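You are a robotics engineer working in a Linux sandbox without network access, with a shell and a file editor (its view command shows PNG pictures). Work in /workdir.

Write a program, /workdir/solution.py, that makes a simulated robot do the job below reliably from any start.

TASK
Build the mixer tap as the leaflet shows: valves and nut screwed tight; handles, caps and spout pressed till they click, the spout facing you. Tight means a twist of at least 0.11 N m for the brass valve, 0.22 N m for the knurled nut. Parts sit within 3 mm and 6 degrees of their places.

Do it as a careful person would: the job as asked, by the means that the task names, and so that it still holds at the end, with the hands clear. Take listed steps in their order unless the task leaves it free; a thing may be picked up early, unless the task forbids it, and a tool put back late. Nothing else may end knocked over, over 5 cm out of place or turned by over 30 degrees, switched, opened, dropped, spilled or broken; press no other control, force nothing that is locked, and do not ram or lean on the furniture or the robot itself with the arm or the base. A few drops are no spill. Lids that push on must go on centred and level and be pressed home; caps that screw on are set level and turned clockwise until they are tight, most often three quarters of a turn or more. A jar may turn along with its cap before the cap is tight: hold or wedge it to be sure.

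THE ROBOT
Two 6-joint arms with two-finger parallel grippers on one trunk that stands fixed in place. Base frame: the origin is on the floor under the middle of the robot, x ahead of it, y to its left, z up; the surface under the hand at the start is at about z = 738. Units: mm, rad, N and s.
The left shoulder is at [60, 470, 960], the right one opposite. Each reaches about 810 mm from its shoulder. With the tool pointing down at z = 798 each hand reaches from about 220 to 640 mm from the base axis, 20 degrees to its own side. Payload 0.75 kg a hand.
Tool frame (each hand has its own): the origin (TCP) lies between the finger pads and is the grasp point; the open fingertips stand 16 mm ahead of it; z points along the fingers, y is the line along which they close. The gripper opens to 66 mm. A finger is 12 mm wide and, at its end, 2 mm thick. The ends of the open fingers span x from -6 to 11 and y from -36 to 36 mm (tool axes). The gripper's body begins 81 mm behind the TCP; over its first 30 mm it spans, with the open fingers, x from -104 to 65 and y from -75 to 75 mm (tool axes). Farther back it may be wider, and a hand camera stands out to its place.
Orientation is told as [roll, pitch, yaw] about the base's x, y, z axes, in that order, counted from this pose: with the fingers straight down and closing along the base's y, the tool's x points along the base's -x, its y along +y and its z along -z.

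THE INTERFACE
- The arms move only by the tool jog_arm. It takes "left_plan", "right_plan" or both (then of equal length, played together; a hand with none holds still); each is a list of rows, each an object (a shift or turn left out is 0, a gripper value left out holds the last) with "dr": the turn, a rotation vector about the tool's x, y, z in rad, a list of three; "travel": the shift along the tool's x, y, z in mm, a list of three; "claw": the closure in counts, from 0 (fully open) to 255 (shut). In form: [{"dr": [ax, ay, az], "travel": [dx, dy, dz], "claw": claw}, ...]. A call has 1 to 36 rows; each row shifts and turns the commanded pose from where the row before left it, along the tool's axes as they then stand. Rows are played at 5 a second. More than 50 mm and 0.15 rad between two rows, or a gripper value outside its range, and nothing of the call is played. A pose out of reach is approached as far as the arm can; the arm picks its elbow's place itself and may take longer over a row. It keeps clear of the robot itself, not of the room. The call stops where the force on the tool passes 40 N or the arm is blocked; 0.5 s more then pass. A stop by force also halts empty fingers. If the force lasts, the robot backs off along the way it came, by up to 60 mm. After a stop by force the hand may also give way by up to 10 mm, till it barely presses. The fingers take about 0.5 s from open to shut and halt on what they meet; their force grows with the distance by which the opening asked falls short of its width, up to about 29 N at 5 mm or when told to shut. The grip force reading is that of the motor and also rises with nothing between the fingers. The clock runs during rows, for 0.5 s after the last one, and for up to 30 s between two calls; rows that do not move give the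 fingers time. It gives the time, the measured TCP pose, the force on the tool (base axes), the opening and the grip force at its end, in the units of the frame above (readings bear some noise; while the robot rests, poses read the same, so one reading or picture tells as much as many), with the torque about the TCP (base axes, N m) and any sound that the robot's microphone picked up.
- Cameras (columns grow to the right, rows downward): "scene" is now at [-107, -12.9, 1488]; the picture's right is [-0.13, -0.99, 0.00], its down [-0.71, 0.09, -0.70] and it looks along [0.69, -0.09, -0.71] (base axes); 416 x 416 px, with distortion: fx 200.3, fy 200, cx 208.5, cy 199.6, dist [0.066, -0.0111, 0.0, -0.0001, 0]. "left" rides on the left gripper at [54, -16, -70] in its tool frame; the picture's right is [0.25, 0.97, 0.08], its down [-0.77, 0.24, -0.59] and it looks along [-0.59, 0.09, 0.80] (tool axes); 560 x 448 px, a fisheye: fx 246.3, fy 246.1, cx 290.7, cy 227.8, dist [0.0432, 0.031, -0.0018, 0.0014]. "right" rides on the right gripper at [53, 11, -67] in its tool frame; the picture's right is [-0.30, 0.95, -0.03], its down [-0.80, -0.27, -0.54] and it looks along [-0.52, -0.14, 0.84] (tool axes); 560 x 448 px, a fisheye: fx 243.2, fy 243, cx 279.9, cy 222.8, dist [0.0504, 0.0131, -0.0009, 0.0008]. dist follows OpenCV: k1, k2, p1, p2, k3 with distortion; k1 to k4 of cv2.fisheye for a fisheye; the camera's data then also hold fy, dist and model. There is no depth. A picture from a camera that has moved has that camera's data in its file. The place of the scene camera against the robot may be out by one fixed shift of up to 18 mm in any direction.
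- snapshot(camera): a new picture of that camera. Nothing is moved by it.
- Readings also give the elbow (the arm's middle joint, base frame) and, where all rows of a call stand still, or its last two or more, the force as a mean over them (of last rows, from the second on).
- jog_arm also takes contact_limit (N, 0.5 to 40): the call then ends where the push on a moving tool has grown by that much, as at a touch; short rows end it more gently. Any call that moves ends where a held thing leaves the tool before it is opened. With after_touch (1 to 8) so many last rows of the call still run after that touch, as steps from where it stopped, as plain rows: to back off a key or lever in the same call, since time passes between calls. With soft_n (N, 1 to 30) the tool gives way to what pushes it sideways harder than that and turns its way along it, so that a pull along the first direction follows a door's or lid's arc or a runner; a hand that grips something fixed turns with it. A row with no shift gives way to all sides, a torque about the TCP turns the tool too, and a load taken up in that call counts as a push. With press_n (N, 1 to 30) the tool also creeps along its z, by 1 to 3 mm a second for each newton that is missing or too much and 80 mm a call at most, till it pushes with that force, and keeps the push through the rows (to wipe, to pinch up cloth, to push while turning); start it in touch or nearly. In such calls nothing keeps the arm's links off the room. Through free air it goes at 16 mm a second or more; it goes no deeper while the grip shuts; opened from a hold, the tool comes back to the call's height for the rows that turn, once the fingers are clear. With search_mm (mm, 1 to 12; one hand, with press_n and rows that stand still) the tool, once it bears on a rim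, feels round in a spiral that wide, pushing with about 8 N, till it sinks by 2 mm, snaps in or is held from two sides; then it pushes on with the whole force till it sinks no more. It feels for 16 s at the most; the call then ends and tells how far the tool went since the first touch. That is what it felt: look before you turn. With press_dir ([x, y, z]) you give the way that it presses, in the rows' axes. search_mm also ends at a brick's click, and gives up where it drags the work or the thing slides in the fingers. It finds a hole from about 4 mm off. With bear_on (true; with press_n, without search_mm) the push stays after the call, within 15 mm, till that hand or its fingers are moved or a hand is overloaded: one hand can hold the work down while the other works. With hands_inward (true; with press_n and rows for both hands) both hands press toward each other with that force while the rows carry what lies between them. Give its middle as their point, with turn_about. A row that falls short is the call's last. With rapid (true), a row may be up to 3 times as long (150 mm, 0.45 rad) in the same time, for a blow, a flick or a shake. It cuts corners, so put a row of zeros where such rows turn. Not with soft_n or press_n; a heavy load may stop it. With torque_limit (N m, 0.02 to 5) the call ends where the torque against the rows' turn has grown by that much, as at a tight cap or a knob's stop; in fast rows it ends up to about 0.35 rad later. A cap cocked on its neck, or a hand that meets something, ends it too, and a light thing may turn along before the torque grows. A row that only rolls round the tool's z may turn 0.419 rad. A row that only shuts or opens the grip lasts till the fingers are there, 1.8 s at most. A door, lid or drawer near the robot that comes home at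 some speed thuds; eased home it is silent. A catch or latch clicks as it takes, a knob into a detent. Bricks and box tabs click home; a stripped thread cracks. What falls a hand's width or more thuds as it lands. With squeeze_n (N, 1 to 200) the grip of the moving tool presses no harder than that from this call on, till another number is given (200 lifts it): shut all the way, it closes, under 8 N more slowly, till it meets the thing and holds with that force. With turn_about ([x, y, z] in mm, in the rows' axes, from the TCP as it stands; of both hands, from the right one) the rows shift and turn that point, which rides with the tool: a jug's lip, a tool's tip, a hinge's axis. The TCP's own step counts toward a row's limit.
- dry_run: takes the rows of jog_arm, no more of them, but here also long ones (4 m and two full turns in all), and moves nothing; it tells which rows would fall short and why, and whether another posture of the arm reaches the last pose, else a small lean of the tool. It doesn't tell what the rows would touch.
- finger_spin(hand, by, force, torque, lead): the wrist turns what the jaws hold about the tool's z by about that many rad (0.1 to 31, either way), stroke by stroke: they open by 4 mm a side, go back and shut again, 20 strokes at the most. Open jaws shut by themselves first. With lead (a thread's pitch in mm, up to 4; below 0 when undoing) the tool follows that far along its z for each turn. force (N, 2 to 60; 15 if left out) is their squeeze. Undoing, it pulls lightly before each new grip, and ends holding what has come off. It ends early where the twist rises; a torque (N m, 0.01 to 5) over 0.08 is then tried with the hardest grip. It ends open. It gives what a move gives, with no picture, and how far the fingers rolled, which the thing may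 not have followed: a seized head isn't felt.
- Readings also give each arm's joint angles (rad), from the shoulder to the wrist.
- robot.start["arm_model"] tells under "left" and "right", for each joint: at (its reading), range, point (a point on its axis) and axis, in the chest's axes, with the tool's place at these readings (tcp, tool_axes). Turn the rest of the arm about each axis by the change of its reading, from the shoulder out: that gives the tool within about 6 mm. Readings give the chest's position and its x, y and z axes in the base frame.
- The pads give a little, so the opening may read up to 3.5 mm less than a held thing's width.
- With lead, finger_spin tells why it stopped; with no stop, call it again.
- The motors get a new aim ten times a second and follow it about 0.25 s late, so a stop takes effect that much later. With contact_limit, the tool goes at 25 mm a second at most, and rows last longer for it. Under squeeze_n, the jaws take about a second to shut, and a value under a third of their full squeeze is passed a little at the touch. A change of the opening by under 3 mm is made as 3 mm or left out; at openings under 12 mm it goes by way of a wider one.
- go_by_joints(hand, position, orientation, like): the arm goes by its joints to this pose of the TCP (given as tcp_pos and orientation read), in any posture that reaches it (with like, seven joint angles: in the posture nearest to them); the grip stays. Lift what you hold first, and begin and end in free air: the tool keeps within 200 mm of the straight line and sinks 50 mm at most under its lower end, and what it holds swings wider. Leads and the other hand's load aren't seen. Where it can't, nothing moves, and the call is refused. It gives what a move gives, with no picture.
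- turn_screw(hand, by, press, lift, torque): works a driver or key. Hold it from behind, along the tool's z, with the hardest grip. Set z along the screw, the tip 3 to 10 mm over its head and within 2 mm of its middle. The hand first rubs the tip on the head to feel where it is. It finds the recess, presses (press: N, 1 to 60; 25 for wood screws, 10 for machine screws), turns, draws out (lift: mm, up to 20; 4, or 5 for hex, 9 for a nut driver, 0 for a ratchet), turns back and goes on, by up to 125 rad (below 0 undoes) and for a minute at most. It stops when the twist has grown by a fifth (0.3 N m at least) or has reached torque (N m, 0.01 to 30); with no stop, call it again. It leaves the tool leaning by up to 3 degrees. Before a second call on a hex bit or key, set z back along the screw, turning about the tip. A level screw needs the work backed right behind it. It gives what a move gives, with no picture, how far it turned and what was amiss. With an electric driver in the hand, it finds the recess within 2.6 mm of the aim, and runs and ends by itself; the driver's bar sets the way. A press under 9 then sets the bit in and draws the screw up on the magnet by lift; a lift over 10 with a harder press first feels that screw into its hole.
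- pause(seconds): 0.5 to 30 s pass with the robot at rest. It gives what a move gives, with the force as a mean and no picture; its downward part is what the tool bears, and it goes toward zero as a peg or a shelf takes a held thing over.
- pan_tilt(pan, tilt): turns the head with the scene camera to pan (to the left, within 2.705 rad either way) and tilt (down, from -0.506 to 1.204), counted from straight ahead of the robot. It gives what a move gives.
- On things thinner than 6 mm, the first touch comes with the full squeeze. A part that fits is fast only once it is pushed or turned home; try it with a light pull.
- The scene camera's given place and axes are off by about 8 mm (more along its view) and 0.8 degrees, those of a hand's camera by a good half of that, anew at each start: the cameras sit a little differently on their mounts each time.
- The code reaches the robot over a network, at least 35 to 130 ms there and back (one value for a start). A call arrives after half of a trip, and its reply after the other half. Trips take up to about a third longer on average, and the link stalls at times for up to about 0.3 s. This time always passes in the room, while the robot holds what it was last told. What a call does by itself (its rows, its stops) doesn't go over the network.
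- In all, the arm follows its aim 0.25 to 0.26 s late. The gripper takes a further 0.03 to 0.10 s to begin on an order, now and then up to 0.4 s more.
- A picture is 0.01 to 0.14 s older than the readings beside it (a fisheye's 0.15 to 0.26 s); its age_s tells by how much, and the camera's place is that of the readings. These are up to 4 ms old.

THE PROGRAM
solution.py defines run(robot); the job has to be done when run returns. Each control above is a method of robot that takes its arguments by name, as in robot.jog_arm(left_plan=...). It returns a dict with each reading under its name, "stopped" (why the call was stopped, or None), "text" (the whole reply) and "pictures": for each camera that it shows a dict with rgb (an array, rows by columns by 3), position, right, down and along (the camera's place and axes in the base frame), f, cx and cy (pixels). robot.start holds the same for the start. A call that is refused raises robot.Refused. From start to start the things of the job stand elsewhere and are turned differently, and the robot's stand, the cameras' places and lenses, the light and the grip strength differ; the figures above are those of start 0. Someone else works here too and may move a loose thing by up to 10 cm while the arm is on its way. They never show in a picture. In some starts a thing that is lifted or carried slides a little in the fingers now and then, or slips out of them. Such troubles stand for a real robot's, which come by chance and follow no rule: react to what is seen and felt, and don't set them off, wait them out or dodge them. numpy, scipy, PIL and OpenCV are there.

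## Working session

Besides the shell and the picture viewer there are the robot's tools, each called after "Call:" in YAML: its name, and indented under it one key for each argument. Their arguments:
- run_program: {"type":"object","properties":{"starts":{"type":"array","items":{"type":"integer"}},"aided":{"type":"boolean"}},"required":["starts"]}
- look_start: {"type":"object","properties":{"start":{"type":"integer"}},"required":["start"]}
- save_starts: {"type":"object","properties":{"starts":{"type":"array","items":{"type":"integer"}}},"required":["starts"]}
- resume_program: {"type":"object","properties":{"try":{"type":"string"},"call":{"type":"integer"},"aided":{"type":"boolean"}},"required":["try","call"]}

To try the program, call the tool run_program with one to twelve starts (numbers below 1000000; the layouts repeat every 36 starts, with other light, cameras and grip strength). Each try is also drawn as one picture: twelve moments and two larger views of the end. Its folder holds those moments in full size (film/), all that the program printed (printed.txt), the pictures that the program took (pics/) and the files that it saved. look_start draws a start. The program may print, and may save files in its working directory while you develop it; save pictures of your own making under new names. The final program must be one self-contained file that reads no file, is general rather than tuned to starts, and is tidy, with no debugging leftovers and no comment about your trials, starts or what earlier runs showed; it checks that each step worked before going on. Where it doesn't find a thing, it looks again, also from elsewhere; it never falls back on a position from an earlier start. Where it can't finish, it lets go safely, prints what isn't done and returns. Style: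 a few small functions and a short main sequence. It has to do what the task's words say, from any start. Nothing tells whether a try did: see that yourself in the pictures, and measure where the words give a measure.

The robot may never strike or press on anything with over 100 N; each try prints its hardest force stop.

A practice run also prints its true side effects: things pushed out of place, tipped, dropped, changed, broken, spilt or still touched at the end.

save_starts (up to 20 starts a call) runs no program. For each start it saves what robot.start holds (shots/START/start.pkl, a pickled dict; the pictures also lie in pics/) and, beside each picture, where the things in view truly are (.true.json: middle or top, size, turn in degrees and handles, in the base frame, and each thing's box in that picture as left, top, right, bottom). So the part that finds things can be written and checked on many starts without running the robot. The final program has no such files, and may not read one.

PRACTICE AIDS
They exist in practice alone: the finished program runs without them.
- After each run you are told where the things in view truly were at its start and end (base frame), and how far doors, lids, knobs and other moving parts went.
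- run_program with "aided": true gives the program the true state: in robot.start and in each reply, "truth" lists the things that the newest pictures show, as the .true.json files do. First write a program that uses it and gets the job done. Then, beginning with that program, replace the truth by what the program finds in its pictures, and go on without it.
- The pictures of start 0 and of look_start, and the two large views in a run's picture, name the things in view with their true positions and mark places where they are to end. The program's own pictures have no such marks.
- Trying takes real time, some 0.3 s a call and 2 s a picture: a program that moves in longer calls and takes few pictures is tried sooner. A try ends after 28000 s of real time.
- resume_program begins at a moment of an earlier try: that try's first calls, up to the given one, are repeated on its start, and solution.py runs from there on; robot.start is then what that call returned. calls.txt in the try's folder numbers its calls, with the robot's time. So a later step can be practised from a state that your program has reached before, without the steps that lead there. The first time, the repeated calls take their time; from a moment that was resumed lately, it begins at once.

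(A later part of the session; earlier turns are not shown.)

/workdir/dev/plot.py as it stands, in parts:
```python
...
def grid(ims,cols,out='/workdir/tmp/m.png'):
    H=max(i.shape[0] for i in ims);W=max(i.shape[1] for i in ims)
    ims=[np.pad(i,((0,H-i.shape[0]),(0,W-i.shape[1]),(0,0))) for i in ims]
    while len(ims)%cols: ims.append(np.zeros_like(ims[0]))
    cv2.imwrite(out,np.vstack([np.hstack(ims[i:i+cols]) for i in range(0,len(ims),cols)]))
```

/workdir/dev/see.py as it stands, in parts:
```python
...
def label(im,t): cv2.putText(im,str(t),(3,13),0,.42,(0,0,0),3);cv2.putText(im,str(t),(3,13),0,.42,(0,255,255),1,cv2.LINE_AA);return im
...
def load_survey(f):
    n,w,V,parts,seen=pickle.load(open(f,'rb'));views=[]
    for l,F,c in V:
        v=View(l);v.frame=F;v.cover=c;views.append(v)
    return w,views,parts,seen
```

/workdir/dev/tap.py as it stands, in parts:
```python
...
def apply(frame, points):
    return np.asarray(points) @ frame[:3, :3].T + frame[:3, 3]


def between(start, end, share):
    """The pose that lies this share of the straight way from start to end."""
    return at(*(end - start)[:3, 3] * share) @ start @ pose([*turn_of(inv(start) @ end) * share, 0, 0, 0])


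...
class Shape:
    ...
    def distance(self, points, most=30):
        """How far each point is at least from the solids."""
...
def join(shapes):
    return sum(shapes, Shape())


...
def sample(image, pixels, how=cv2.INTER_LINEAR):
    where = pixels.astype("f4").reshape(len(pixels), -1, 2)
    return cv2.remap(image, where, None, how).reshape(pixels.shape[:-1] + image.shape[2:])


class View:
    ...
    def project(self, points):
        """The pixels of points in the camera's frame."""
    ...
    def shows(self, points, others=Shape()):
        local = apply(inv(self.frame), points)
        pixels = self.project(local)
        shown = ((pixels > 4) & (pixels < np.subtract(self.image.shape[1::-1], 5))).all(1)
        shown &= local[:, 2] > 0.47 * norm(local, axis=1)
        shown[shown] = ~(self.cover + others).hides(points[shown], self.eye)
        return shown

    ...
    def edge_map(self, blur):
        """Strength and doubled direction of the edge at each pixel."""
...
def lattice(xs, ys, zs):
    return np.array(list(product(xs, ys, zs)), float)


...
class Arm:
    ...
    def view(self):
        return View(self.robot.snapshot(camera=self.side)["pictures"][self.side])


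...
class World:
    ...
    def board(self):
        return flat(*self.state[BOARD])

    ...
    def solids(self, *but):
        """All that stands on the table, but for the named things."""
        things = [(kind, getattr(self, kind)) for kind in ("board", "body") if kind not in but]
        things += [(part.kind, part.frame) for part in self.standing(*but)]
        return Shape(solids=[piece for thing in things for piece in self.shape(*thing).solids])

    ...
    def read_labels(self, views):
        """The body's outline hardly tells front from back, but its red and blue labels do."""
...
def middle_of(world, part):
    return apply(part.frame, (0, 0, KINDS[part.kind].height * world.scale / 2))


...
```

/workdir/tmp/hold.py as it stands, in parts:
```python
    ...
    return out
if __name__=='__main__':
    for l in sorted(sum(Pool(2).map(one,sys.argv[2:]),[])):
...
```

Call:
run_program:
  starts: [38,42,44,53,56,63,65,47,48,49,51,54]
  aided: true

```text
start 38: the program ran to its end; ended at 78 s after 54 calls; force stops 0; side effects: none; picture: runs/029_start38/film.png
truly, at the start (base frame, mm): tap body middle [493.0, -51.0, 783.0], turned -140.0 degrees; trim ring middle [384.0, 101.0, 755.0], turned -85.0 degrees; valve cover middle [382.0, 239.0, 757.0], turned 40.0 degrees; trim ring middle [416.0, -251.0, 755.0], turned -85.0 degrees; valve cover middle [365.0, -398.0, 752.0], turned -120.0 degrees; nylon bush middle [463.0, 242.0, 757.0], turned 159.0 degrees; brass valve middle [504.0, 79.0, 754.0], turned -126.0 degrees; cross handle middle [424.0, 329.0, 744.0], turned 13.0 degrees; red cap middle [377.0, 175.0, 758.0], turned -85.0 degrees; brass valve middle [449.0, -214.0, 754.0], turned -157.0 degrees; cross handle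 middle [579.0, -301.0, 755.0], turned 101.0 degrees; blue cap middle [422.0, -325.0, 758.0], turned 6.0 degrees; knurled nut middle [544.0, 155.0, 755.0], turned -61.0 degrees; curved spout middle [488.0, -389.0, 831.0], turned -85.0 degrees; tap parts board middle [488.0, -67.0, 752.0], turned -85.0 degrees
truly, at the end (base frame, mm): tap body middle [493.0, -51.0, 783.0], turned -140.0 degrees; trim ring middle [384.0, 101.0, 755.0], turned -85.0 degrees; valve cover middle [382.0, 239.0, 757.0], turned 40.0 degrees; trim ring middle [416.0, -251.0, 755.0], turned -85.0 degrees; valve cover middle [365.0, -398.0, 752.0], turned -120.0 degrees; nylon bush middle [463.0, 242.0, 757.0], turned 159.0 degrees; brass valve middle [504.0, 79.0, 754.0], turned -126.0 degrees; cross handle middle [424.0, 329.0, 744.0], turned 13.0 degrees; brass valve middle [449.0, -214.0, 754.0], turned -157.0 degrees; cross handle middle [579.0, -301.0, 755.0], turned 101.0 degrees; knurled nut middle [544.0, 155.0, 755.0], turned -61.0 degrees; curved spout middle [488.0, -389.0, 831.0], turned -85.0 degrees; tap parts board middle [488.0, -67.0, 752.0], turned -85.0 degrees; tap leaflet middle [817.0, 37.0, 865.0], turned -89.0 degrees

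start 42: the program ran to its end; ended at 73 s after 54 calls; force stops 0; side effects: none; picture: runs/029_start42/film.png
truly, at the start (base frame, mm): tap body middle [397.0, -80.0, 781.0], turned 107.0 degrees; trim ring middle [355.0, 91.0, 753.0], turned -89.0 degrees; valve cover middle [546.0, 95.0, 755.0], turned 25.0 degrees; trim ring middle [364.0, -265.0, 753.0], turned -89.0 degrees; valve cover middle [432.0, -310.0, 755.0], turned -133.0 degrees; nylon bush middle [357.0, 202.0, 755.0], turned -51.0 degrees; brass valve middle [413.0, 134.0, 752.0], turned 141.0 degrees; cross handle middle [516.0, 295.0, 744.0], turned 148.0 degrees; red cap middle [353.0, 166.0, 755.0], turned -89.0 degrees; brass valve middle [584.0, -386.0, 752.0], turned 2.0 degrees; cross handle middle [486.0, 146.0, 753.0], turned -117.0 degrees; blue cap middle [366.0, -339.0, 755.0], turned -89.0 degrees; knurled nut middle [570.0, -296.0, 753.0], turned -60.0 degrees; curved spout middle [428.0, -408.0, 829.0], turned -88.0 degrees; tap parts board middle [448.0, -85.0, 750.0], turned -89.0 degrees
truly, at the end (base frame, mm): tap body middle [397.0, -80.0, 781.0], turned 107.0 degrees; trim ring middle [355.0, 91.0, 753.0], turned -89.0 degrees; valve cover middle [546.0, 95.0, 755.0], turned 25.0 degrees; trim ring middle [364.0, -265.0, 753.0], turned -89.0 degrees; valve cover middle [432.0, -310.0, 755.0], turned -133.0 degrees; nylon bush middle [357.0, 202.0, 755.0], turned -51.0 degrees; brass valve middle [413.0, 134.0, 752.0], turned 141.0 degrees; cross handle middle [516.0, 295.0, 744.0], turned 148.0 degrees; red cap middle [353.0, 166.0, 755.0], turned -89.0 degrees; brass valve middle [584.0, -386.0, 752.0], turned 2.0 degrees; cross handle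 middle [486.0, 146.0, 753.0], turned -117.0 degrees; blue cap middle [366.0, -339.0, 755.0], turned -89.0 degrees; knurled nut middle [570.0, -296.0, 753.0], turned -60.0 degrees; curved spout middle [428.0, -408.0, 829.0], turned -88.0 degrees; tap parts board middle [448.0, -85.0, 750.0], turned -89.0 degrees; tap leaflet middle [755.0, 48.0, 863.0], turned -95.0 degrees

start 44: the program ran to its end; ended at 73 s after 54 calls; force stops 0; side effects: none; picture: runs/029_start44/film.png
truly, at the start (base frame, mm): tap body middle [463.0, -92.0, 785.0], turned -87.0 degrees; trim ring middle [373.0, 75.0, 756.0], turned -91.0 degrees; valve cover middle [567.0, -94.0, 758.0], turned -30.0 degrees; trim ring middle [369.0, -290.0, 756.0], turned -91.0 degrees; valve cover middle [410.0, 234.0, 758.0], turned 41.0 degrees; nylon bush middle [354.0, 229.0, 758.0], turned 106.0 degrees; brass valve middle [584.0, -172.0, 755.0], turned -2.0 degrees; cross handle middle [426.0, -336.0, 756.0], turned 64.0 degrees; red cap middle [374.0, 152.0, 759.0], turned -91.0 degrees; brass valve middle [307.0, -445.0, 746.0], turned 76.0 degrees; cross handle middle [521.0, -331.0, 756.0], turned -126.0 degrees; blue cap middle [368.0, -367.0, 759.0], turned -91.0 degrees; knurled nut middle [490.0, 127.0, 756.0], turned -111.0 degrees; curved spout middle [429.0, -440.0, 834.0], turned -91.0 degrees; tap parts board middle [462.0, -109.0, 753.0], turned -91.0 degrees
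truly, at the end (base frame, mm): tap body middle [463.0, -92.0, 785.0], turned -87.0 degrees; trim ring middle [373.0, 75.0, 756.0], turned -91.0 degrees; valve cover middle [567.0, -94.0, 758.0], turned -30.0 degrees; trim ring middle [369.0, -290.0, 756.0], turned -91.0 degrees; valve cover middle [410.0, 234.0, 758.0], turned 41.0 degrees; nylon bush middle [354.0, 229.0, 758.0], turned 106.0 degrees; brass valve middle [584.0, -172.0, 755.0], turned -2.0 degrees; cross handle middle [426.0, -336.0, 756.0], turned 64.0 degrees; brass valve middle [307.0, -445.0, 746.0], turned 76.0 degrees; cross handle middle [521.0, -331.0, 756.0], turned -126.0 degrees; knurled nut middle [490.0, 127.0, 756.0], turned -111.0 degrees; curved spout middle [429.0, -440.0, 834.0], turned -91.0 degrees; tap parts board middle [462.0, -109.0, 753.0], turned -91.0 degrees; tap leaflet middle [786.0, -127.0, 865.0], turned -94.0 degrees; blue tray middle [527.0, 670.0, 752.0], turned -95.0 degrees

start 53: the program ran to its end; ended at 78 s after 54 calls; force stops 0; side effects: none; picture: runs/029_start53/film.png
truly, at the start (base frame, mm): tap body middle [530.0, 45.0, 800.0], turned 63.0 degrees; trim ring middle [393.0, 232.0, 772.0], turned -93.0 degrees; valve cover middle [331.0, 254.0, 769.0], turned -97.0 degrees; trim ring middle [372.0, -122.0, 772.0], turned -93.0 degrees; valve cover middle [401.0, -223.0, 773.0], turned -94.0 degrees; nylon bush middle [444.0, 275.0, 773.0], turned 168.0 degrees; brass valve middle [533.0, 210.0, 771.0], turned 137.0 degrees; cross handle middle [507.0, 474.0, 761.0], turned 54.0 degrees; red cap middle [397.0, 306.0, 774.0], turned 49.0 degrees; brass valve middle [528.0, -208.0, 771.0], turned 73.0 degrees;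 cross handle middle [367.0, 18.0, 772.0], turned 89.0 degrees; blue cap middle [367.0, -196.0, 774.0], turned -93.0 degrees; knurled nut middle [576.0, 299.0, 772.0], turned 123.0 degrees; curved spout middle [423.0, -270.0, 848.0], turned -93.0 degrees; tap parts board middle [471.0, 50.0, 769.0], turned -93.0 degrees
truly, at the end (base frame, mm): tap body middle [530.0, 45.0, 800.0], turned 63.0 degrees; trim ring middle [393.0, 232.0, 772.0], turned -93.0 degrees; valve cover middle [331.0, 254.0, 769.0], turned -97.0 degrees; trim ring middle [372.0, -122.0, 772.0], turned -93.0 degrees; valve cover middle [401.0, -223.0, 773.0], turned -94.0 degrees; nylon bush middle [444.0, 275.0, 773.0], turned 168.0 degrees; brass valve middle [533.0, 210.0, 771.0], turned 137.0 degrees; cross handle middle [507.0, 474.0, 761.0], turned 54.0 degrees; brass valve middle [528.0, -208.0, 771.0], turned 73.0 degrees; cross handle middle [367.0, 18.0, 772.0], turned 89.0 degrees; knurled nut middle [576.0, 299.0, 772.0], turned 123.0 degrees; curved spout middle [423.0, -270.0, 848.0], turned -93.0 degrees; tap parts board middle [471.0, 50.0, 769.0], turned -93.0 degrees; tap leaflet middle [790.0, 50.0, 882.0], turned -86.0 degrees

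start 56: the program ran to its end; ended at 74 s after 54 calls; force stops 0; side effects: none; picture: runs/029_start56/film.png
truly, at the start (base frame, mm): tap body middle [440.0, -63.0, 794.0], turned -83.0 degrees; trim ring middle [331.0, 120.0, 765.0], turned -87.0 degrees; valve cover middle [528.0, 76.0, 766.0], turned 97.0 degrees; trim ring middle [353.0, -245.0, 765.0], turned -87.0 degrees; valve cover middle [397.0, -311.0, 766.0], turned 175.0 degrees; nylon bush middle [377.0, 168.0, 766.0], turned 138.0 degrees; brass valve middle [302.0, -3.0, 763.0], turned 16.0 degrees; cross handle middle [332.0, 275.0, 765.0], turned 163.0 degrees; red cap middle [326.0, 197.0, 767.0], turned -87.0 degrees; brass valve middle [294.0, -90.0, 763.0], turned -49.0 degrees; cross handle middle [550.0, -102.0, 765.0], turned -93.0 degrees; blue cap middle [357.0, -322.0, 767.0], turned -87.0 degrees; knurled nut middle [485.0, 341.0, 759.0], turned 75.0 degrees; curved spout middle [423.0, -391.0, 843.0], turned -87.0 degrees; tap parts board middle [433.0, -57.0, 761.0], turned -87.0 degrees; tap leaflet middle [734.0, 75.0, 874.0], turned -93.0 degrees
truly, at the end (base frame, mm): tap body middle [440.0, -63.0, 794.0], turned -83.0 degrees; trim ring middle [331.0, 120.0, 765.0], turned -87.0 degrees; valve cover middle [528.0, 76.0, 766.0], turned 97.0 degrees; trim ring middle [353.0, -245.0, 765.0], turned -87.0 degrees; valve cover middle [397.0, -311.0, 766.0], turned 175.0 degrees; nylon bush middle [377.0, 168.0, 766.0], turned 138.0 degrees; brass valve middle [302.0, -3.0, 763.0], turned 16.0 degrees; cross handle middle [332.0, 275.0, 765.0], turned 163.0 degrees; brass valve middle [294.0, -90.0, 763.0], turned -49.0 degrees; cross handle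 middle [550.0, -102.0, 765.0], turned -93.0 degrees; knurled nut middle [485.0, 341.0, 759.0], turned 75.0 degrees; curved spout middle [423.0, -391.0, 843.0], turned -87.0 degrees; tap parts board middle [433.0, -57.0, 761.0], turned -87.0 degrees; tap leaflet middle [734.0, 75.0, 874.0], turned -93.0 degrees; blue tray middle [485.0, 702.0, 760.0], turned -70.0 degrees

start 63: the program ran to its end; ended at 77 s after 54 calls; force stops 0; side effects: none; picture: runs/029_start63/film.png
truly, at the start (base frame, mm): tap body middle [456.0, -66.0, 784.0], turned -106.0 degrees; trim ring middle [345.0, 98.0, 755.0], turned -87.0 degrees; valve cover middle [475.0, 116.0, 757.0], turned -78.0 degrees; trim ring middle [365.0, -261.0, 755.0], turned -87.0 degrees; valve cover middle [343.0, -24.0, 757.0], turned -52.0 degrees; nylon bush middle [307.0, 272.0, 757.0], turned 70.0 degrees; brass valve middle [573.0, 16.0, 754.0], turned 7.0 degrees; cross handle middle [393.0, 312.0, 745.0], turned 129.0 degrees; red cap middle [341.0, 173.0, 758.0], turned -87.0 degrees; brass valve middle [582.0, -95.0, 754.0], turned -149.0 degrees; cross handle middle [536.0, -292.0, 755.0], turned -170.0 degrees; blue cap middle [369.0, -336.0, 758.0], turned -87.0 degrees; knurled nut middle [478.0, 340.0, 744.0], turned -139.0 degrees; curved spout middle [433.0, -404.0, 832.0], turned -87.0 degrees; tap parts board middle [444.0, -76.0, 752.0], turned -87.0 degrees
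truly, at the end (base frame, mm): tap body middle [456.0, -66.0, 784.0], turned -106.0 degrees; trim ring middle [345.0, 98.0, 755.0], turned -87.0 degrees; valve cover middle [475.0, 116.0, 757.0], turned -78.0 degrees; trim ring middle [365.0, -261.0, 755.0], turned -87.0 degrees; valve cover middle [343.0, -24.0, 757.0], turned -52.0 degrees; nylon bush middle [307.0, 272.0, 757.0], turned 70.0 degrees; brass valve middle [573.0, 16.0, 754.0], turned 7.0 degrees; cross handle middle [393.0, 312.0, 745.0], turned 129.0 degrees; brass valve middle [582.0, -95.0, 754.0], turned -149.0 degrees; cross handle middle [536.0, -292.0, 755.0], turned -170.0 degrees; knurled nut middle [478.0, 340.0, 744.0], turned -139.0 degrees; curved spout middle [433.0, -404.0, 832.0], turned -87.0 degrees; tap parts board middle [444.0, -76.0, 752.0], turned -87.0 degrees; tap leaflet middle [775.0, -73.0, 865.0], turned -92.0 degrees; blue tray middle [464.0, 685.0, 752.0], turned -90.0 degrees

start 65: the program ran to its end; ended at 72 s after 54 calls; force stops 0; side effects: none; picture: runs/029_start65/film.png
truly, at the start (base frame, mm): tap body middle [401.0, -27.0, 788.0], turned -101.0 degrees; trim ring middle [399.0, 159.0, 759.0], turned -92.0 degrees; valve cover middle [601.0, 5.0, 761.0], turned -154.0 degrees; trim ring middle [386.0, -206.0, 759.0], turned -92.0 degrees; valve cover middle [545.0, -275.0, 761.0], turned 0.0 degrees; nylon bush middle [424.0, 266.0, 761.0], turned 70.0 degrees; brass valve middle [501.0, 191.0, 758.0], turned 20.0 degrees; cross handle middle [565.0, 253.0, 759.0], turned -101.0 degrees; red cap middle [402.0, 236.0, 762.0], turned -132.0 degrees; brass valve middle [342.0, -342.0, 758.0], turned -54.0 degrees;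 cross handle middle [609.0, -143.0, 759.0], turned -53.0 degrees; blue cap middle [383.0, -283.0, 762.0], turned -92.0 degrees; knurled nut middle [531.0, 339.0, 759.0], turned -96.0 degrees; curved spout middle [442.0, -357.0, 837.0], turned -92.0 degrees; tap parts board middle [484.0, -27.0, 756.0], turned -92.0 degrees
truly, at the end (base frame, mm): tap body middle [401.0, -27.0, 788.0], turned -101.0 degrees; trim ring middle [399.0, 159.0, 759.0], turned -92.0 degrees; valve cover middle [601.0, 5.0, 761.0], turned -154.0 degrees; trim ring middle [386.0, -206.0, 759.0], turned -92.0 degrees; valve cover middle [545.0, -275.0, 761.0], turned 0.0 degrees; nylon bush middle [424.0, 266.0, 761.0], turned 70.0 degrees; brass valve middle [501.0, 191.0, 758.0], turned 20.0 degrees; cross handle middle [565.0, 253.0, 759.0], turned -101.0 degrees; brass valve middle [342.0, -342.0, 758.0], turned -54.0 degrees; cross handle middle [609.0, -143.0, 759.0], turned -53.0 degrees; knurled nut middle [531.0, 339.0, 759.0], turned -96.0 degrees; curved spout middle [442.0, -357.0, 837.0], turned -92.0 degrees; tap parts board middle [484.0, -27.0, 756.0], turned -92.0 degrees; tap leaflet middle [777.0, -72.0, 869.0], turned -89.0 degrees

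start 47: the program ran to its end; ended at 76 s after 54 calls; force stops 0; side effects: none; picture: runs/029_start47/film.png
truly, at the start (base frame, mm): tap body middle [478.0, -148.0, 800.0], turned -9.0 degrees; trim ring middle [401.0, 78.0, 772.0], turned -85.0 degrees; valve cover middle [634.0, -81.0, 773.0], turned -48.0 degrees; trim ring middle [430.0, -274.0, 772.0], turned -85.0 degrees; valve cover middle [571.0, -275.0, 773.0], turned 42.0 degrees; nylon bush middle [423.0, 305.0, 762.0], turned -8.0 degrees; brass valve middle [361.0, 28.0, 771.0], turned 173.0 degrees; cross handle middle [562.0, 255.0, 772.0], turned 20.0 degrees; red cap middle [395.0, 152.0, 774.0], turned -85.0 degrees; brass valve middle [498.0, 19.0, 771.0], turned 173.0 degrees; cross handle middle [633.0, -289.0, 772.0], turned -48.0 degrees; blue cap middle [436.0, -349.0, 774.0], turned -85.0 degrees; knurled nut middle [408.0, 226.0, 772.0], turned -89.0 degrees; curved spout middle [501.0, -413.0, 848.0], turned -85.0 degrees; tap parts board middle [504.0, -91.0, 769.0], turned -85.0 degrees
truly, at the end (base frame, mm): tap body middle [478.0, -148.0, 800.0], turned -9.0 degrees; trim ring middle [401.0, 78.0, 772.0], turned -85.0 degrees; valve cover middle [634.0, -81.0, 773.0], turned -48.0 degrees; trim ring middle [430.0, -274.0, 772.0], turned -85.0 degrees; valve cover middle [571.0, -275.0, 773.0], turned 42.0 degrees; nylon bush middle [423.0, 305.0, 762.0], turned -8.0 degrees; brass valve middle [361.0, 28.0, 771.0], turned 173.0 degrees; cross handle middle [562.0, 255.0, 772.0], turned 20.0 degrees; red cap middle [395.0, 152.0, 774.0], turned -85.0 degrees; brass valve middle [498.0, 19.0, 771.0], turned 173.0 degrees; cross handle middle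 [633.0, -289.0, 772.0], turned -48.0 degrees; blue cap middle [436.0, -349.0, 774.0], turned -85.0 degrees; knurled nut middle [408.0, 226.0, 772.0], turned -89.0 degrees; curved spout middle [501.0, -413.0, 848.0], turned -85.0 degrees; tap parts board middle [504.0, -91.0, 769.0], turned -85.0 degrees; tap leaflet middle [822.0, -40.0, 882.0], turned -81.0 degrees

start 48: the program ran to its end; ended at 74 s after 54 calls; force stops 0; side effects: none; picture: runs/029_start48/film.png
truly, at the start (base frame, mm): tap body middle [405.0, -39.0, 794.0], turned -121.0 degrees; trim ring middle [399.0, 133.0, 766.0], turned -94.0 degrees; valve cover middle [590.0, -26.0, 767.0], turned -43.0 degrees; trim ring middle [376.0, -218.0, 766.0], turned -94.0 degrees; valve cover middle [498.0, -276.0, 767.0], turned 30.0 degrees; nylon bush middle [543.0, 200.0, 767.0], turned 100.0 degrees; brass valve middle [550.0, -109.0, 764.0], turned -4.0 degrees; cross handle middle [483.0, 289.0, 766.0], turned -33.0 degrees; red cap middle [404.0, 206.0, 768.0], turned -94.0 degrees; brass valve middle [403.0, -257.0, 764.0], turned 150.0 degrees; cross handle middle [542.0, -361.0, 766.0], turned 7.0 degrees; blue cap middle [371.0, -292.0, 768.0], turned -94.0 degrees; knurled nut middle [552.0, 301.0, 766.0], turned 85.0 degrees; curved spout middle [425.0, -365.0, 841.0], turned -94.0 degrees; tap parts board middle [475.0, -48.0, 763.0], turned -94.0 degrees
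truly, at the end (base frame, mm): tap body middle [405.0, -39.0, 794.0], turned -121.0 degrees; trim ring middle [399.0, 133.0, 766.0], turned -94.0 degrees; valve cover middle [590.0, -26.0, 767.0], turned -43.0 degrees; trim ring middle [376.0, -218.0, 766.0], turned -94.0 degrees; valve cover middle [498.0, -276.0, 767.0], turned 30.0 degrees; nylon bush middle [543.0, 200.0, 767.0], turned 100.0 degrees; brass valve middle [550.0, -109.0, 764.0], turned -4.0 degrees; cross handle middle [483.0, 289.0, 766.0], turned -33.0 degrees; brass valve middle [403.0, -257.0, 764.0], turned 150.0 degrees; cross handle middle [542.0, -361.0, 766.0], turned 7.0 degrees; knurled nut middle [552.0, 301.0, 766.0], turned 85.0 degrees; curved spout middle [425.0, -365.0, 841.0], turned -94.0 degrees; tap parts board middle [475.0, -48.0, 763.0], turned -94.0 degrees; tap leaflet middle [772.0, -27.0, 876.0], turned -98.0 degrees

start 49: the program ran to its end; ended at 77 s after 54 calls; force stops 0; side effects: none; picture: runs/029_start49/film.png
truly, at the start (base frame, mm): tap body middle [381.0, 150.0, 786.0], turned -88.0 degrees; trim ring middle [296.0, 343.0, 758.0], turned -92.0 degrees; valve cover middle [267.0, 204.0, 759.0], turned -155.0 degrees; trim ring middle [286.0, -11.0, 758.0], turned -92.0 degrees; valve cover middle [461.0, -173.0, 759.0], turned 163.0 degrees; nylon bush middle [336.0, 582.0, 748.0], turned 103.0 degrees; brass valve middle [274.0, 46.0, 756.0], turned 125.0 degrees; cross handle middle [448.0, 410.0, 758.0], turned 41.0 degrees; red cap middle [298.0, 418.0, 760.0], turned -92.0 degrees; brass valve middle [494.0, 132.0, 756.0], turned 179.0 degrees; cross handle middle [463.0, 500.0, 758.0], turned -39.0 degrees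; blue cap middle [284.0, -86.0, 760.0], turned -92.0 degrees; knurled nut middle [467.0, -53.0, 758.0], turned 153.0 degrees; curved spout middle [342.0, -158.0, 834.0], turned -91.0 degrees; tap parts board middle [380.0, 164.0, 754.0], turned -92.0 degrees; tap leaflet middle [722.0, 252.0, 868.0], turned -99.0 degrees
truly, at the end (base frame, mm): tap body middle [381.0, 150.0, 786.0], turned -88.0 degrees; trim ring middle [296.0, 343.0, 758.0], turned -92.0 degrees; valve cover middle [267.0, 204.0, 759.0], turned -155.0 degrees; trim ring middle [286.0, -11.0, 758.0], turned -92.0 degrees; valve cover middle [461.0, -173.0, 759.0], turned 163.0 degrees; nylon bush middle [336.0, 582.0, 748.0], turned 103.0 degrees; brass valve middle [274.0, 46.0, 756.0], turned 125.0 degrees; cross handle middle [448.0, 410.0, 758.0], turned 41.0 degrees; red cap middle [298.0, 418.0, 760.0], turned -92.0 degrees; brass valve middle [494.0, 132.0, 756.0], turned 179.0 degrees; cross handle middle [463.0, 500.0, 758.0], turned -39.0 degrees; blue cap middle [284.0, -86.0, 760.0], turned -92.0 degrees; knurled nut middle [467.0, -53.0, 758.0], turned 153.0 degrees; curved spout middle [342.0, -158.0, 834.0], turned -91.0 degrees; tap parts board middle [380.0, 164.0, 754.0], turned -92.0 degrees; tap leaflet middle [722.0, 252.0, 868.0], turned -99.0 degrees

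start 51: the program ran to its end; ended at 80 s after 54 calls; force stops 0; side effects: none; picture: runs/029_start51/film.png
truly, at the start (base frame, mm): tap body middle [439.0, 186.0, 792.0], turned -94.0 degrees; trim ring middle [355.0, 357.0, 763.0], turned 16.0 degrees; valve cover middle [336.0, 510.0, 764.0], turned 10.0 degrees; trim ring middle [321.0, -15.0, 763.0], turned -96.0 degrees; valve cover middle [548.0, 22.0, 764.0], turned -36.0 degrees; nylon bush middle [426.0, 396.0, 764.0], turned 24.0 degrees; brass valve middle [318.0, 254.0, 761.0], turned -9.0 degrees; cross handle middle [433.0, 566.0, 751.0], turned 80.0 degrees; red cap middle [364.0, 427.0, 765.0], turned 75.0 degrees; brass valve middle [477.0, -185.0, 761.0], turned -104.0 degrees; cross handle middle [332.0, 117.0, 763.0], turned -103.0 degrees; blue cap middle [313.0, -91.0, 765.0], turned -96.0 degrees; knurled nut middle [568.0, 150.0, 762.0], turned -50.0 degrees; curved spout middle [367.0, -170.0, 841.0], turned -96.0 degrees; tap parts board middle [430.0, 159.0, 759.0], turned -96.0 degrees
truly, at the end (base frame, mm): tap body middle [439.0, 186.0, 792.0], turned -94.0 degrees; trim ring middle [355.0, 357.0, 763.0], turned 16.0 degrees; valve cover middle [336.0, 510.0, 764.0], turned 10.0 degrees; trim ring middle [321.0, -15.0, 763.0], turned -96.0 degrees; valve cover middle [548.0, 22.0, 764.0], turned -36.0 degrees; nylon bush middle [426.0, 396.0, 764.0], turned 24.0 degrees; brass valve middle [318.0, 254.0, 761.0], turned -9.0 degrees; cross handle middle [433.0, 566.0, 751.0], turned 80.0 degrees; brass valve middle [477.0, -185.0, 761.0], turned -104.0 degrees; cross handle middle [332.0, 117.0, 763.0], turned -103.0 degrees; blue cap middle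 [313.0, -91.0, 765.0], turned -96.0 degrees; knurled nut middle [568.0, 150.0, 762.0], turned -50.0 degrees; curved spout middle [367.0, -170.0, 841.0], turned -96.0 degrees; tap parts board middle [430.0, 159.0, 759.0], turned -96.0 degrees; tap leaflet middle [743.0, 105.0, 872.0], turned -88.0 degrees

start 54: the program ran to its end; ended at 78 s after 54 calls; force stops 0; side effects: none; picture: runs/029_start54/film.png
truly, at the start (base frame, mm): tap body middle [435.0, -191.0, 800.0], turned -97.0 degrees; trim ring middle [349.0, 13.0, 771.0], turned -90.0 degrees; valve cover middle [482.0, 60.0, 772.0], turned 92.0 degrees; trim ring middle [347.0, -354.0, 771.0], turned -90.0 degrees; valve cover middle [539.0, -514.0, 772.0], turned 73.0 degrees; nylon bush middle [484.0, 204.0, 772.0], turned 111.0 degrees; brass valve middle [544.0, -142.0, 769.0], turned 58.0 degrees; cross handle middle [316.0, 167.0, 771.0], turned -173.0 degrees; red cap middle [349.0, 91.0, 773.0], turned -90.0 degrees; brass valve middle [319.0, -299.0, 769.0], turned 139.0 degrees; cross handle middle [474.0, -398.0, 771.0], turned -160.0 degrees; blue cap middle [346.0, -431.0, 773.0], turned -90.0 degrees; knurled nut middle [393.0, 242.0, 759.0], turned 47.0 degrees; curved spout middle [408.0, -504.0, 849.0], turned -90.0 degrees; tap parts board middle [440.0, -171.0, 767.0], turned -90.0 degrees; tap leaflet middle [765.0, -249.0, 880.0], turned -75.0 degrees
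truly, at the end (base frame, mm): tap body middle [435.0, -191.0, 800.0], turned -97.0 degrees; trim ring middle [349.0, 13.0, 771.0], turned -90.0 degrees; valve cover middle [482.0, 60.0, 772.0], turned 92.0 degrees; trim ring middle [347.0, -354.0, 771.0], turned -90.0 degrees; valve cover middle [539.0, -514.0, 772.0], turned 73.0 degrees; nylon bush middle [484.0, 204.0, 772.0], turned 111.0 degrees; brass valve middle [544.0, -142.0, 769.0], turned 58.0 degrees; cross handle middle [316.0, 167.0, 771.0], turned -173.0 degrees; brass valve middle [319.0, -299.0, 769.0], turned 139.0 degrees; cross handle middle [474.0, -398.0, 771.0], turned -160.0 degrees; knurled nut middle [393.0, 242.0, 759.0], turned 47.0 degrees; curved spout middle [408.0, -504.0, 849.0], turned -90.0 degrees; tap parts board middle [440.0, -171.0, 767.0], turned -90.0 degrees; tap leaflet middle [765.0, -249.0, 880.0], turned -75.0 degrees; blue tray middle [519.0, 599.0, 766.0], turned -67.0 degrees
```

```bash
cd /workdir && for r in runs/029_*; do echo $r $(cut -d' ' -f2- $r/out.txt | tr '\n' ' ' | sed 's/\. / /g; s/  */ /g' | cut -c1-200); done
```

```text
runs/029_start38 calibrate 0.92 calibrate 0.89 overview True survey 18 [64 63 65 62 61 63 60 70 77 70 67 71 69 62 62 67 68 72.] [485.1 -66.1 744.1 -1.5 0.9 491.4 -46.4 3.8]
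runs/029_start42 calibrate 0.94 calibrate 0.91 overview True survey 18 [73 71 74 71 67 69 62 67 68 71 68 72 75 70 67 61 67 68.] [451.1 -88.6 742.7 -1.5 0.9 399.6 -83.3 1.9]
runs/029_start44 calibrate 0.93 calibrate 0.88 overview True survey 18 [67 67 70 64 64 75 47 65 73 71 62 68 66 60 63 64 65 72.] [ 459.7 -111.3 744.5 -1.6 1 460.9 -93.9 4.7]
runs/029_start47 calibrate 0.93 calibrate 0.9 overview True survey 18 [49 63 65 64 68 65 59 47 68 67 62 67 66 64 65 48 69 69.] [ 500.2 -96 758.7 -1.5 0.9 474.5 -152.5 -0.2]
runs/029_start48 calibrate 0.92 calibrate 0.9 overview True survey 18 [68 63 69 63 62 64 52 56 69 61 71 72 68 55 60 67 60 64.] [473.8 -50.3 753.7 -1.6 0.9 403.3 -39.2 4.2]
runs/029_start49 calibrate 0.92 calibrate 0.87 overview True survey 18 [74 64 68 63 61 68 61 65 70 71 70 72 70 71 69 63 71 73.] [376.7 168.1 746.6 -1.6 0.9 378.9 154 4.8]
runs/029_start51 calibrate 0.92 calibrate 0.84 overview True survey 18 [61 72 76 74 68 78 63 67 70 70 69 70 71 66 69 59 70 67.] [430.5 161.1 752.7 -1.7 1 441.1 190 4.7]
runs/029_start53 calibrate 0.93 calibrate 0.78 overview True survey 18 [63 69 68 66 72 70 62 67 70 66 62 67 67 54 64 70 61 69.] [468.6 50.6 759.2 -1.6 0.9 529.1 47 4.3]
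runs/029_start54 calibrate 0.92 calibrate 0.92 overview True survey 18 [62 70 63 61 63 69 61 74 71 74 70 74 72 65 71 69 76 76.] [ 444 -176.4 759.1 -1.6 1 440.2 -196.4 4.6]
runs/029_start56 calibrate 0.93 calibrate 0.89 overview True survey 18 [58 63 69 65 66 73 62 68 80 72 69 71 73 70 68 68 75 75.] [429.4 -55.8 750.8 -1.5 1 437.5 -61.7 4.8]
runs/029_start63 calibrate 0.94 calibrate 0.9 overview True survey 18 [72 75 72 68 72 73 60 72 76 69 60 67 71 56 59 67 65 59.] [442.5 -78.1 744.3 -1.5 0.9 454.9 -68.8 4.4]
runs/029_start65 calibrate 0.94 calibrate 0.87 overview True survey 18 [68 71 74 67 60 70 62 59 67 71 70 76 76 68 63 65 66 69.] [489.2 -23.8 748.4 -1.6 1 406.4 -23.5 4.5]
```

```bash
cd /workdir && export OMP_NUM_THREADS=1 OPENBLAS_NUM_THREADS=1 && cat > dev/det.py <<'E'
from see import *
import time

def grounded(world, points):
    """The places on the table, the board or the body that lie under these points."""
    points, fixed = np.array(points), world.solids(*world.parts)
    points[:, 2] = world.board[2, 3] - 12 * world.scale
    for level in world.board[2, 3] + np.multiply((0, 8, 24.3, 48.7), world.scale):
        points[fixed.distance(points * (1, 1, 0) + (0, 0, level - 1), 1) < 0, 2] = level
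    return points

def clutter(view, points):
    """How rich in bent edges the picture is round each point."""
    field = view.edge_map(1.0)
    bent = cv2.GaussianBlur(norm(field, axis=2), (0, 0), 8) - norm(cv2.GaussianBlur(field, (0, 0), 8), axis=2)
    return sample(bent, view.project(apply(inv(view.frame), points)))

def sites(world, views, debug=False):
    """The places where something may lie, the likeliest first."""
    middle = world.board if world.berth is None else between(world.board, world.berth, 0.5)
    points = grounded(world, apply(middle, lattice(range(-600, 601, 5), range(-280, 221, 5), [0]))) + (0, 0, 12)
    known = world.solids(*(part for part in world.parts if part.seat is None and part.kind != "spout"))
    shown = np.array([view.shows(points, known) for view in views])
    score = np.exp((shown * np.log([0.01 + clutter(view, points) for view in views])).sum(0) / shown.sum(0).clip(1))
    score[shown.sum(0) < 2] = 0
    full=score.copy()
    found = []
    for _ in range(40):
        found.append(points[score.argmax()])
        score[norm(points - found[-1], axis=1) < 26] = 0
    return (found,points,full) if debug else found

if __name__=='__main__':
    ims=[]
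    for f in sorted(glob.glob('../runs/02[1-9]*/state_survey54.pkl')):
        w,V,parts,seen=load_survey(f);w.parts=[p for p in parts if p.kind=='spout'];w.read_labels(V)
        t=time.time();S,P,full=sites(w,V,True);S=np.array(S)
        r=[(p.kind[:2],int(d.argmin()),int(d.min())) for p in parts if p.kind!='spout' for d in [norm((S-middle_of(w,p))[:,:2],axis=1)]]
        print(f.split('/')[2],round(time.time()-t,1),' '.join('%s%d/%d'%x for x in sorted(r,key=lambda x:x[1])))
        im=cv2.applyColorMap((full.reshape(241,101).T[::-1]*700).clip(0,255).astype('u1'),cv2.COLORMAP_INFERNO);im=cv2.resize(im,None,fx=2,fy=2)
        for p in parts:
            x,y,_=apply(inv(w.board),middle_of(w,p));cv2.circle(im,(int((x+602)*.4),int((222-y)*.4)),9,(0,255,0),1)
        ims.append(label(im,f.split('/')[2]))
    grid(ims[:12],3)
E
cd dev && python det.py
```

```text
Traceback (most recent call last):
  File "/workdir/dev/det.py", line 37, in <module>
    t=time.time();S,P,full=sites(w,V,True);S=np.array(S)
                           ~~~~~^^^^^^^^^^
  File "/workdir/dev/det.py", line 20, in sites
    middle = world.board if world.berth is None else between(world.board, world.berth, 0.5)
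                            ^^^^^^^^^^^
AttributeError: 'World' object has no attribute 'berth'
```

View /workdir/tmp/m.png

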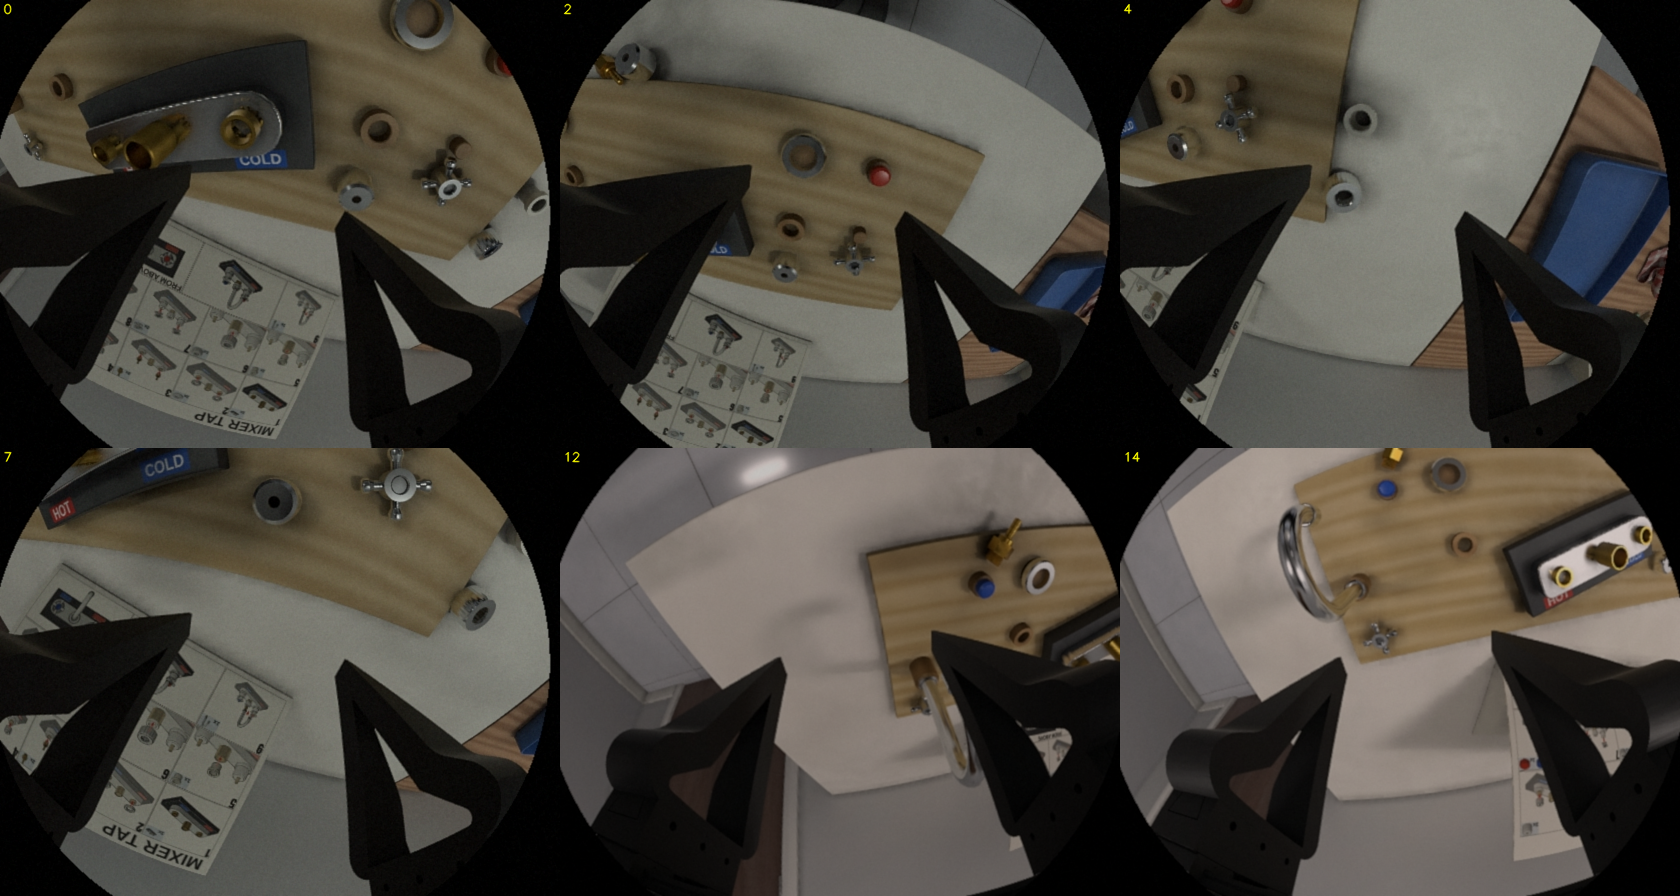

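```bash
cd /workdir/dev && export OMP_NUM_THREADS=1 OPENBLAS_NUM_THREADS=1 && sed -i 's/    return w,views,parts,seen/    w.berth=getattr(w,"berth",None);return w,views,parts,seen/' see.py && python det.py
```

```text
021_start14 0.9 ha2/8 va3/13 bu4/14 ha5/2 ca6/3 ca9/12 nu16/4 va18/17 co19/13 ri21/14 ri22/13 co26/12
021_start23 0.9 ha3/0 ha4/2 ca5/1 va7/16 nu8/9 bu9/9 ca11/8 co13/3 co15/6 ri22/11 ri28/10 va36/5
026_start21 1.0 ca3/4 ha4/4 ha7/6 ca9/7 co15/9 co18/8 nu22/18 va26/3 bu28/12 va31/7 ri32/17 ri33/14
026_start25 0.8 ha3/6 ha5/8 ca6/4 bu7/11 ca9/7 co10/9 va12/18 nu15/6 co16/3 va19/3 ri22/12 ri27/11
028_start16 0.8 ha3/10 ha4/2 ca5/7 va7/9 co10/6 ca15/4 va16/22 ri17/12 nu20/8 bu21/11 co23/8 ri27/14
028_start28 0.8 ha2/11 ca3/5 ha4/7 ca8/5 nu13/9 co14/6 bu15/8 va16/21 co17/8 ri21/11 ri23/8 va36/8
028_start32 0.8 ca1/19 ha2/11 ha5/15 ca7/9 va9/16 co10/0 co11/25 bu13/26 nu17/30 va22/14 ri30/14 ri33/14
028_start9 0.8 ca6/12 ca9/12 ha10/15 ha15/6 co19/17 va20/9 nu22/12 va24/13 ri25/14 co27/11 ri28/13 bu30/12
029_start38 0.8 bu2/2 ca3/12 ha4/5 ca6/6 ha8/5 nu9/9 va13/22 co15/4 co18/1 ri23/13 ri25/11 va39/4
029_start42 0.8 ha3/7 bu5/1 ha7/12 ca8/3 co12/1 ca17/13 co18/4 nu19/7 ri21/11 ri26/3 va28/7 va30/6
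029_start44 0.8 ha5/2 ca6/8 bu8/18 co9/5 ha11/8 va16/20 ri23/2 co24/14 va28/4 ca35/8 ri37/10 nu39/16
029_start47 0.8 ha2/12 ca3/5 nu4/17 ha5/8 bu7/14 ca8/3 va10/15 co12/3 co13/9 ri18/10 ri21/8 va26/14
029_start48 0.8 ca3/12 bu4/16 ha5/2 ha6/8 ca8/3 va11/25 co14/12 nu15/10 co18/5 ri21/10 va25/7 ri32/13
029_start49 0.8 ca3/2 ha4/2 bu5/2 ca6/13 va7/18 ha8/3 co9/2 co11/9 nu14/9 va17/25 ri22/13 ri27/1
029_start51 0.8 ha3/9 ha4/4 va7/16 co9/4 ca10/5 ca11/7 bu12/8 co19/13 nu21/4 ri22/12 ri23/12 va32/9
029_start53 0.8 ha2/6 ca3/14 bu4/4 ha6/3 co7/5 va8/22 ca11/7 co14/6 nu17/5 ri21/6 va36/11 ri39/10
029_start54 0.8 ha2/14 ha6/6 ca8/4 ca12/7 bu13/9 co17/8 ri19/14 co20/11 nu22/14 va24/11 ri36/9 va37/6
029_start56 0.8 ha2/9 ha3/7 ca5/5 ca6/4 co7/4 bu10/11 va13/21 co17/12 nu18/17 va21/3 ri27/13 ri28/14
029_start63 0.8 ha1/4 ca3/4 bu4/5 ca6/5 ha7/7 nu13/7 co15/4 co17/1 ri20/12 va25/6 ri30/10 va35/11
029_start65 0.8 ca3/10 ha4/4 bu5/3 ha6/12 ca8/3 va13/19 nu18/8 co19/10 co21/7 ri27/9 va30/7 ri32/14
```

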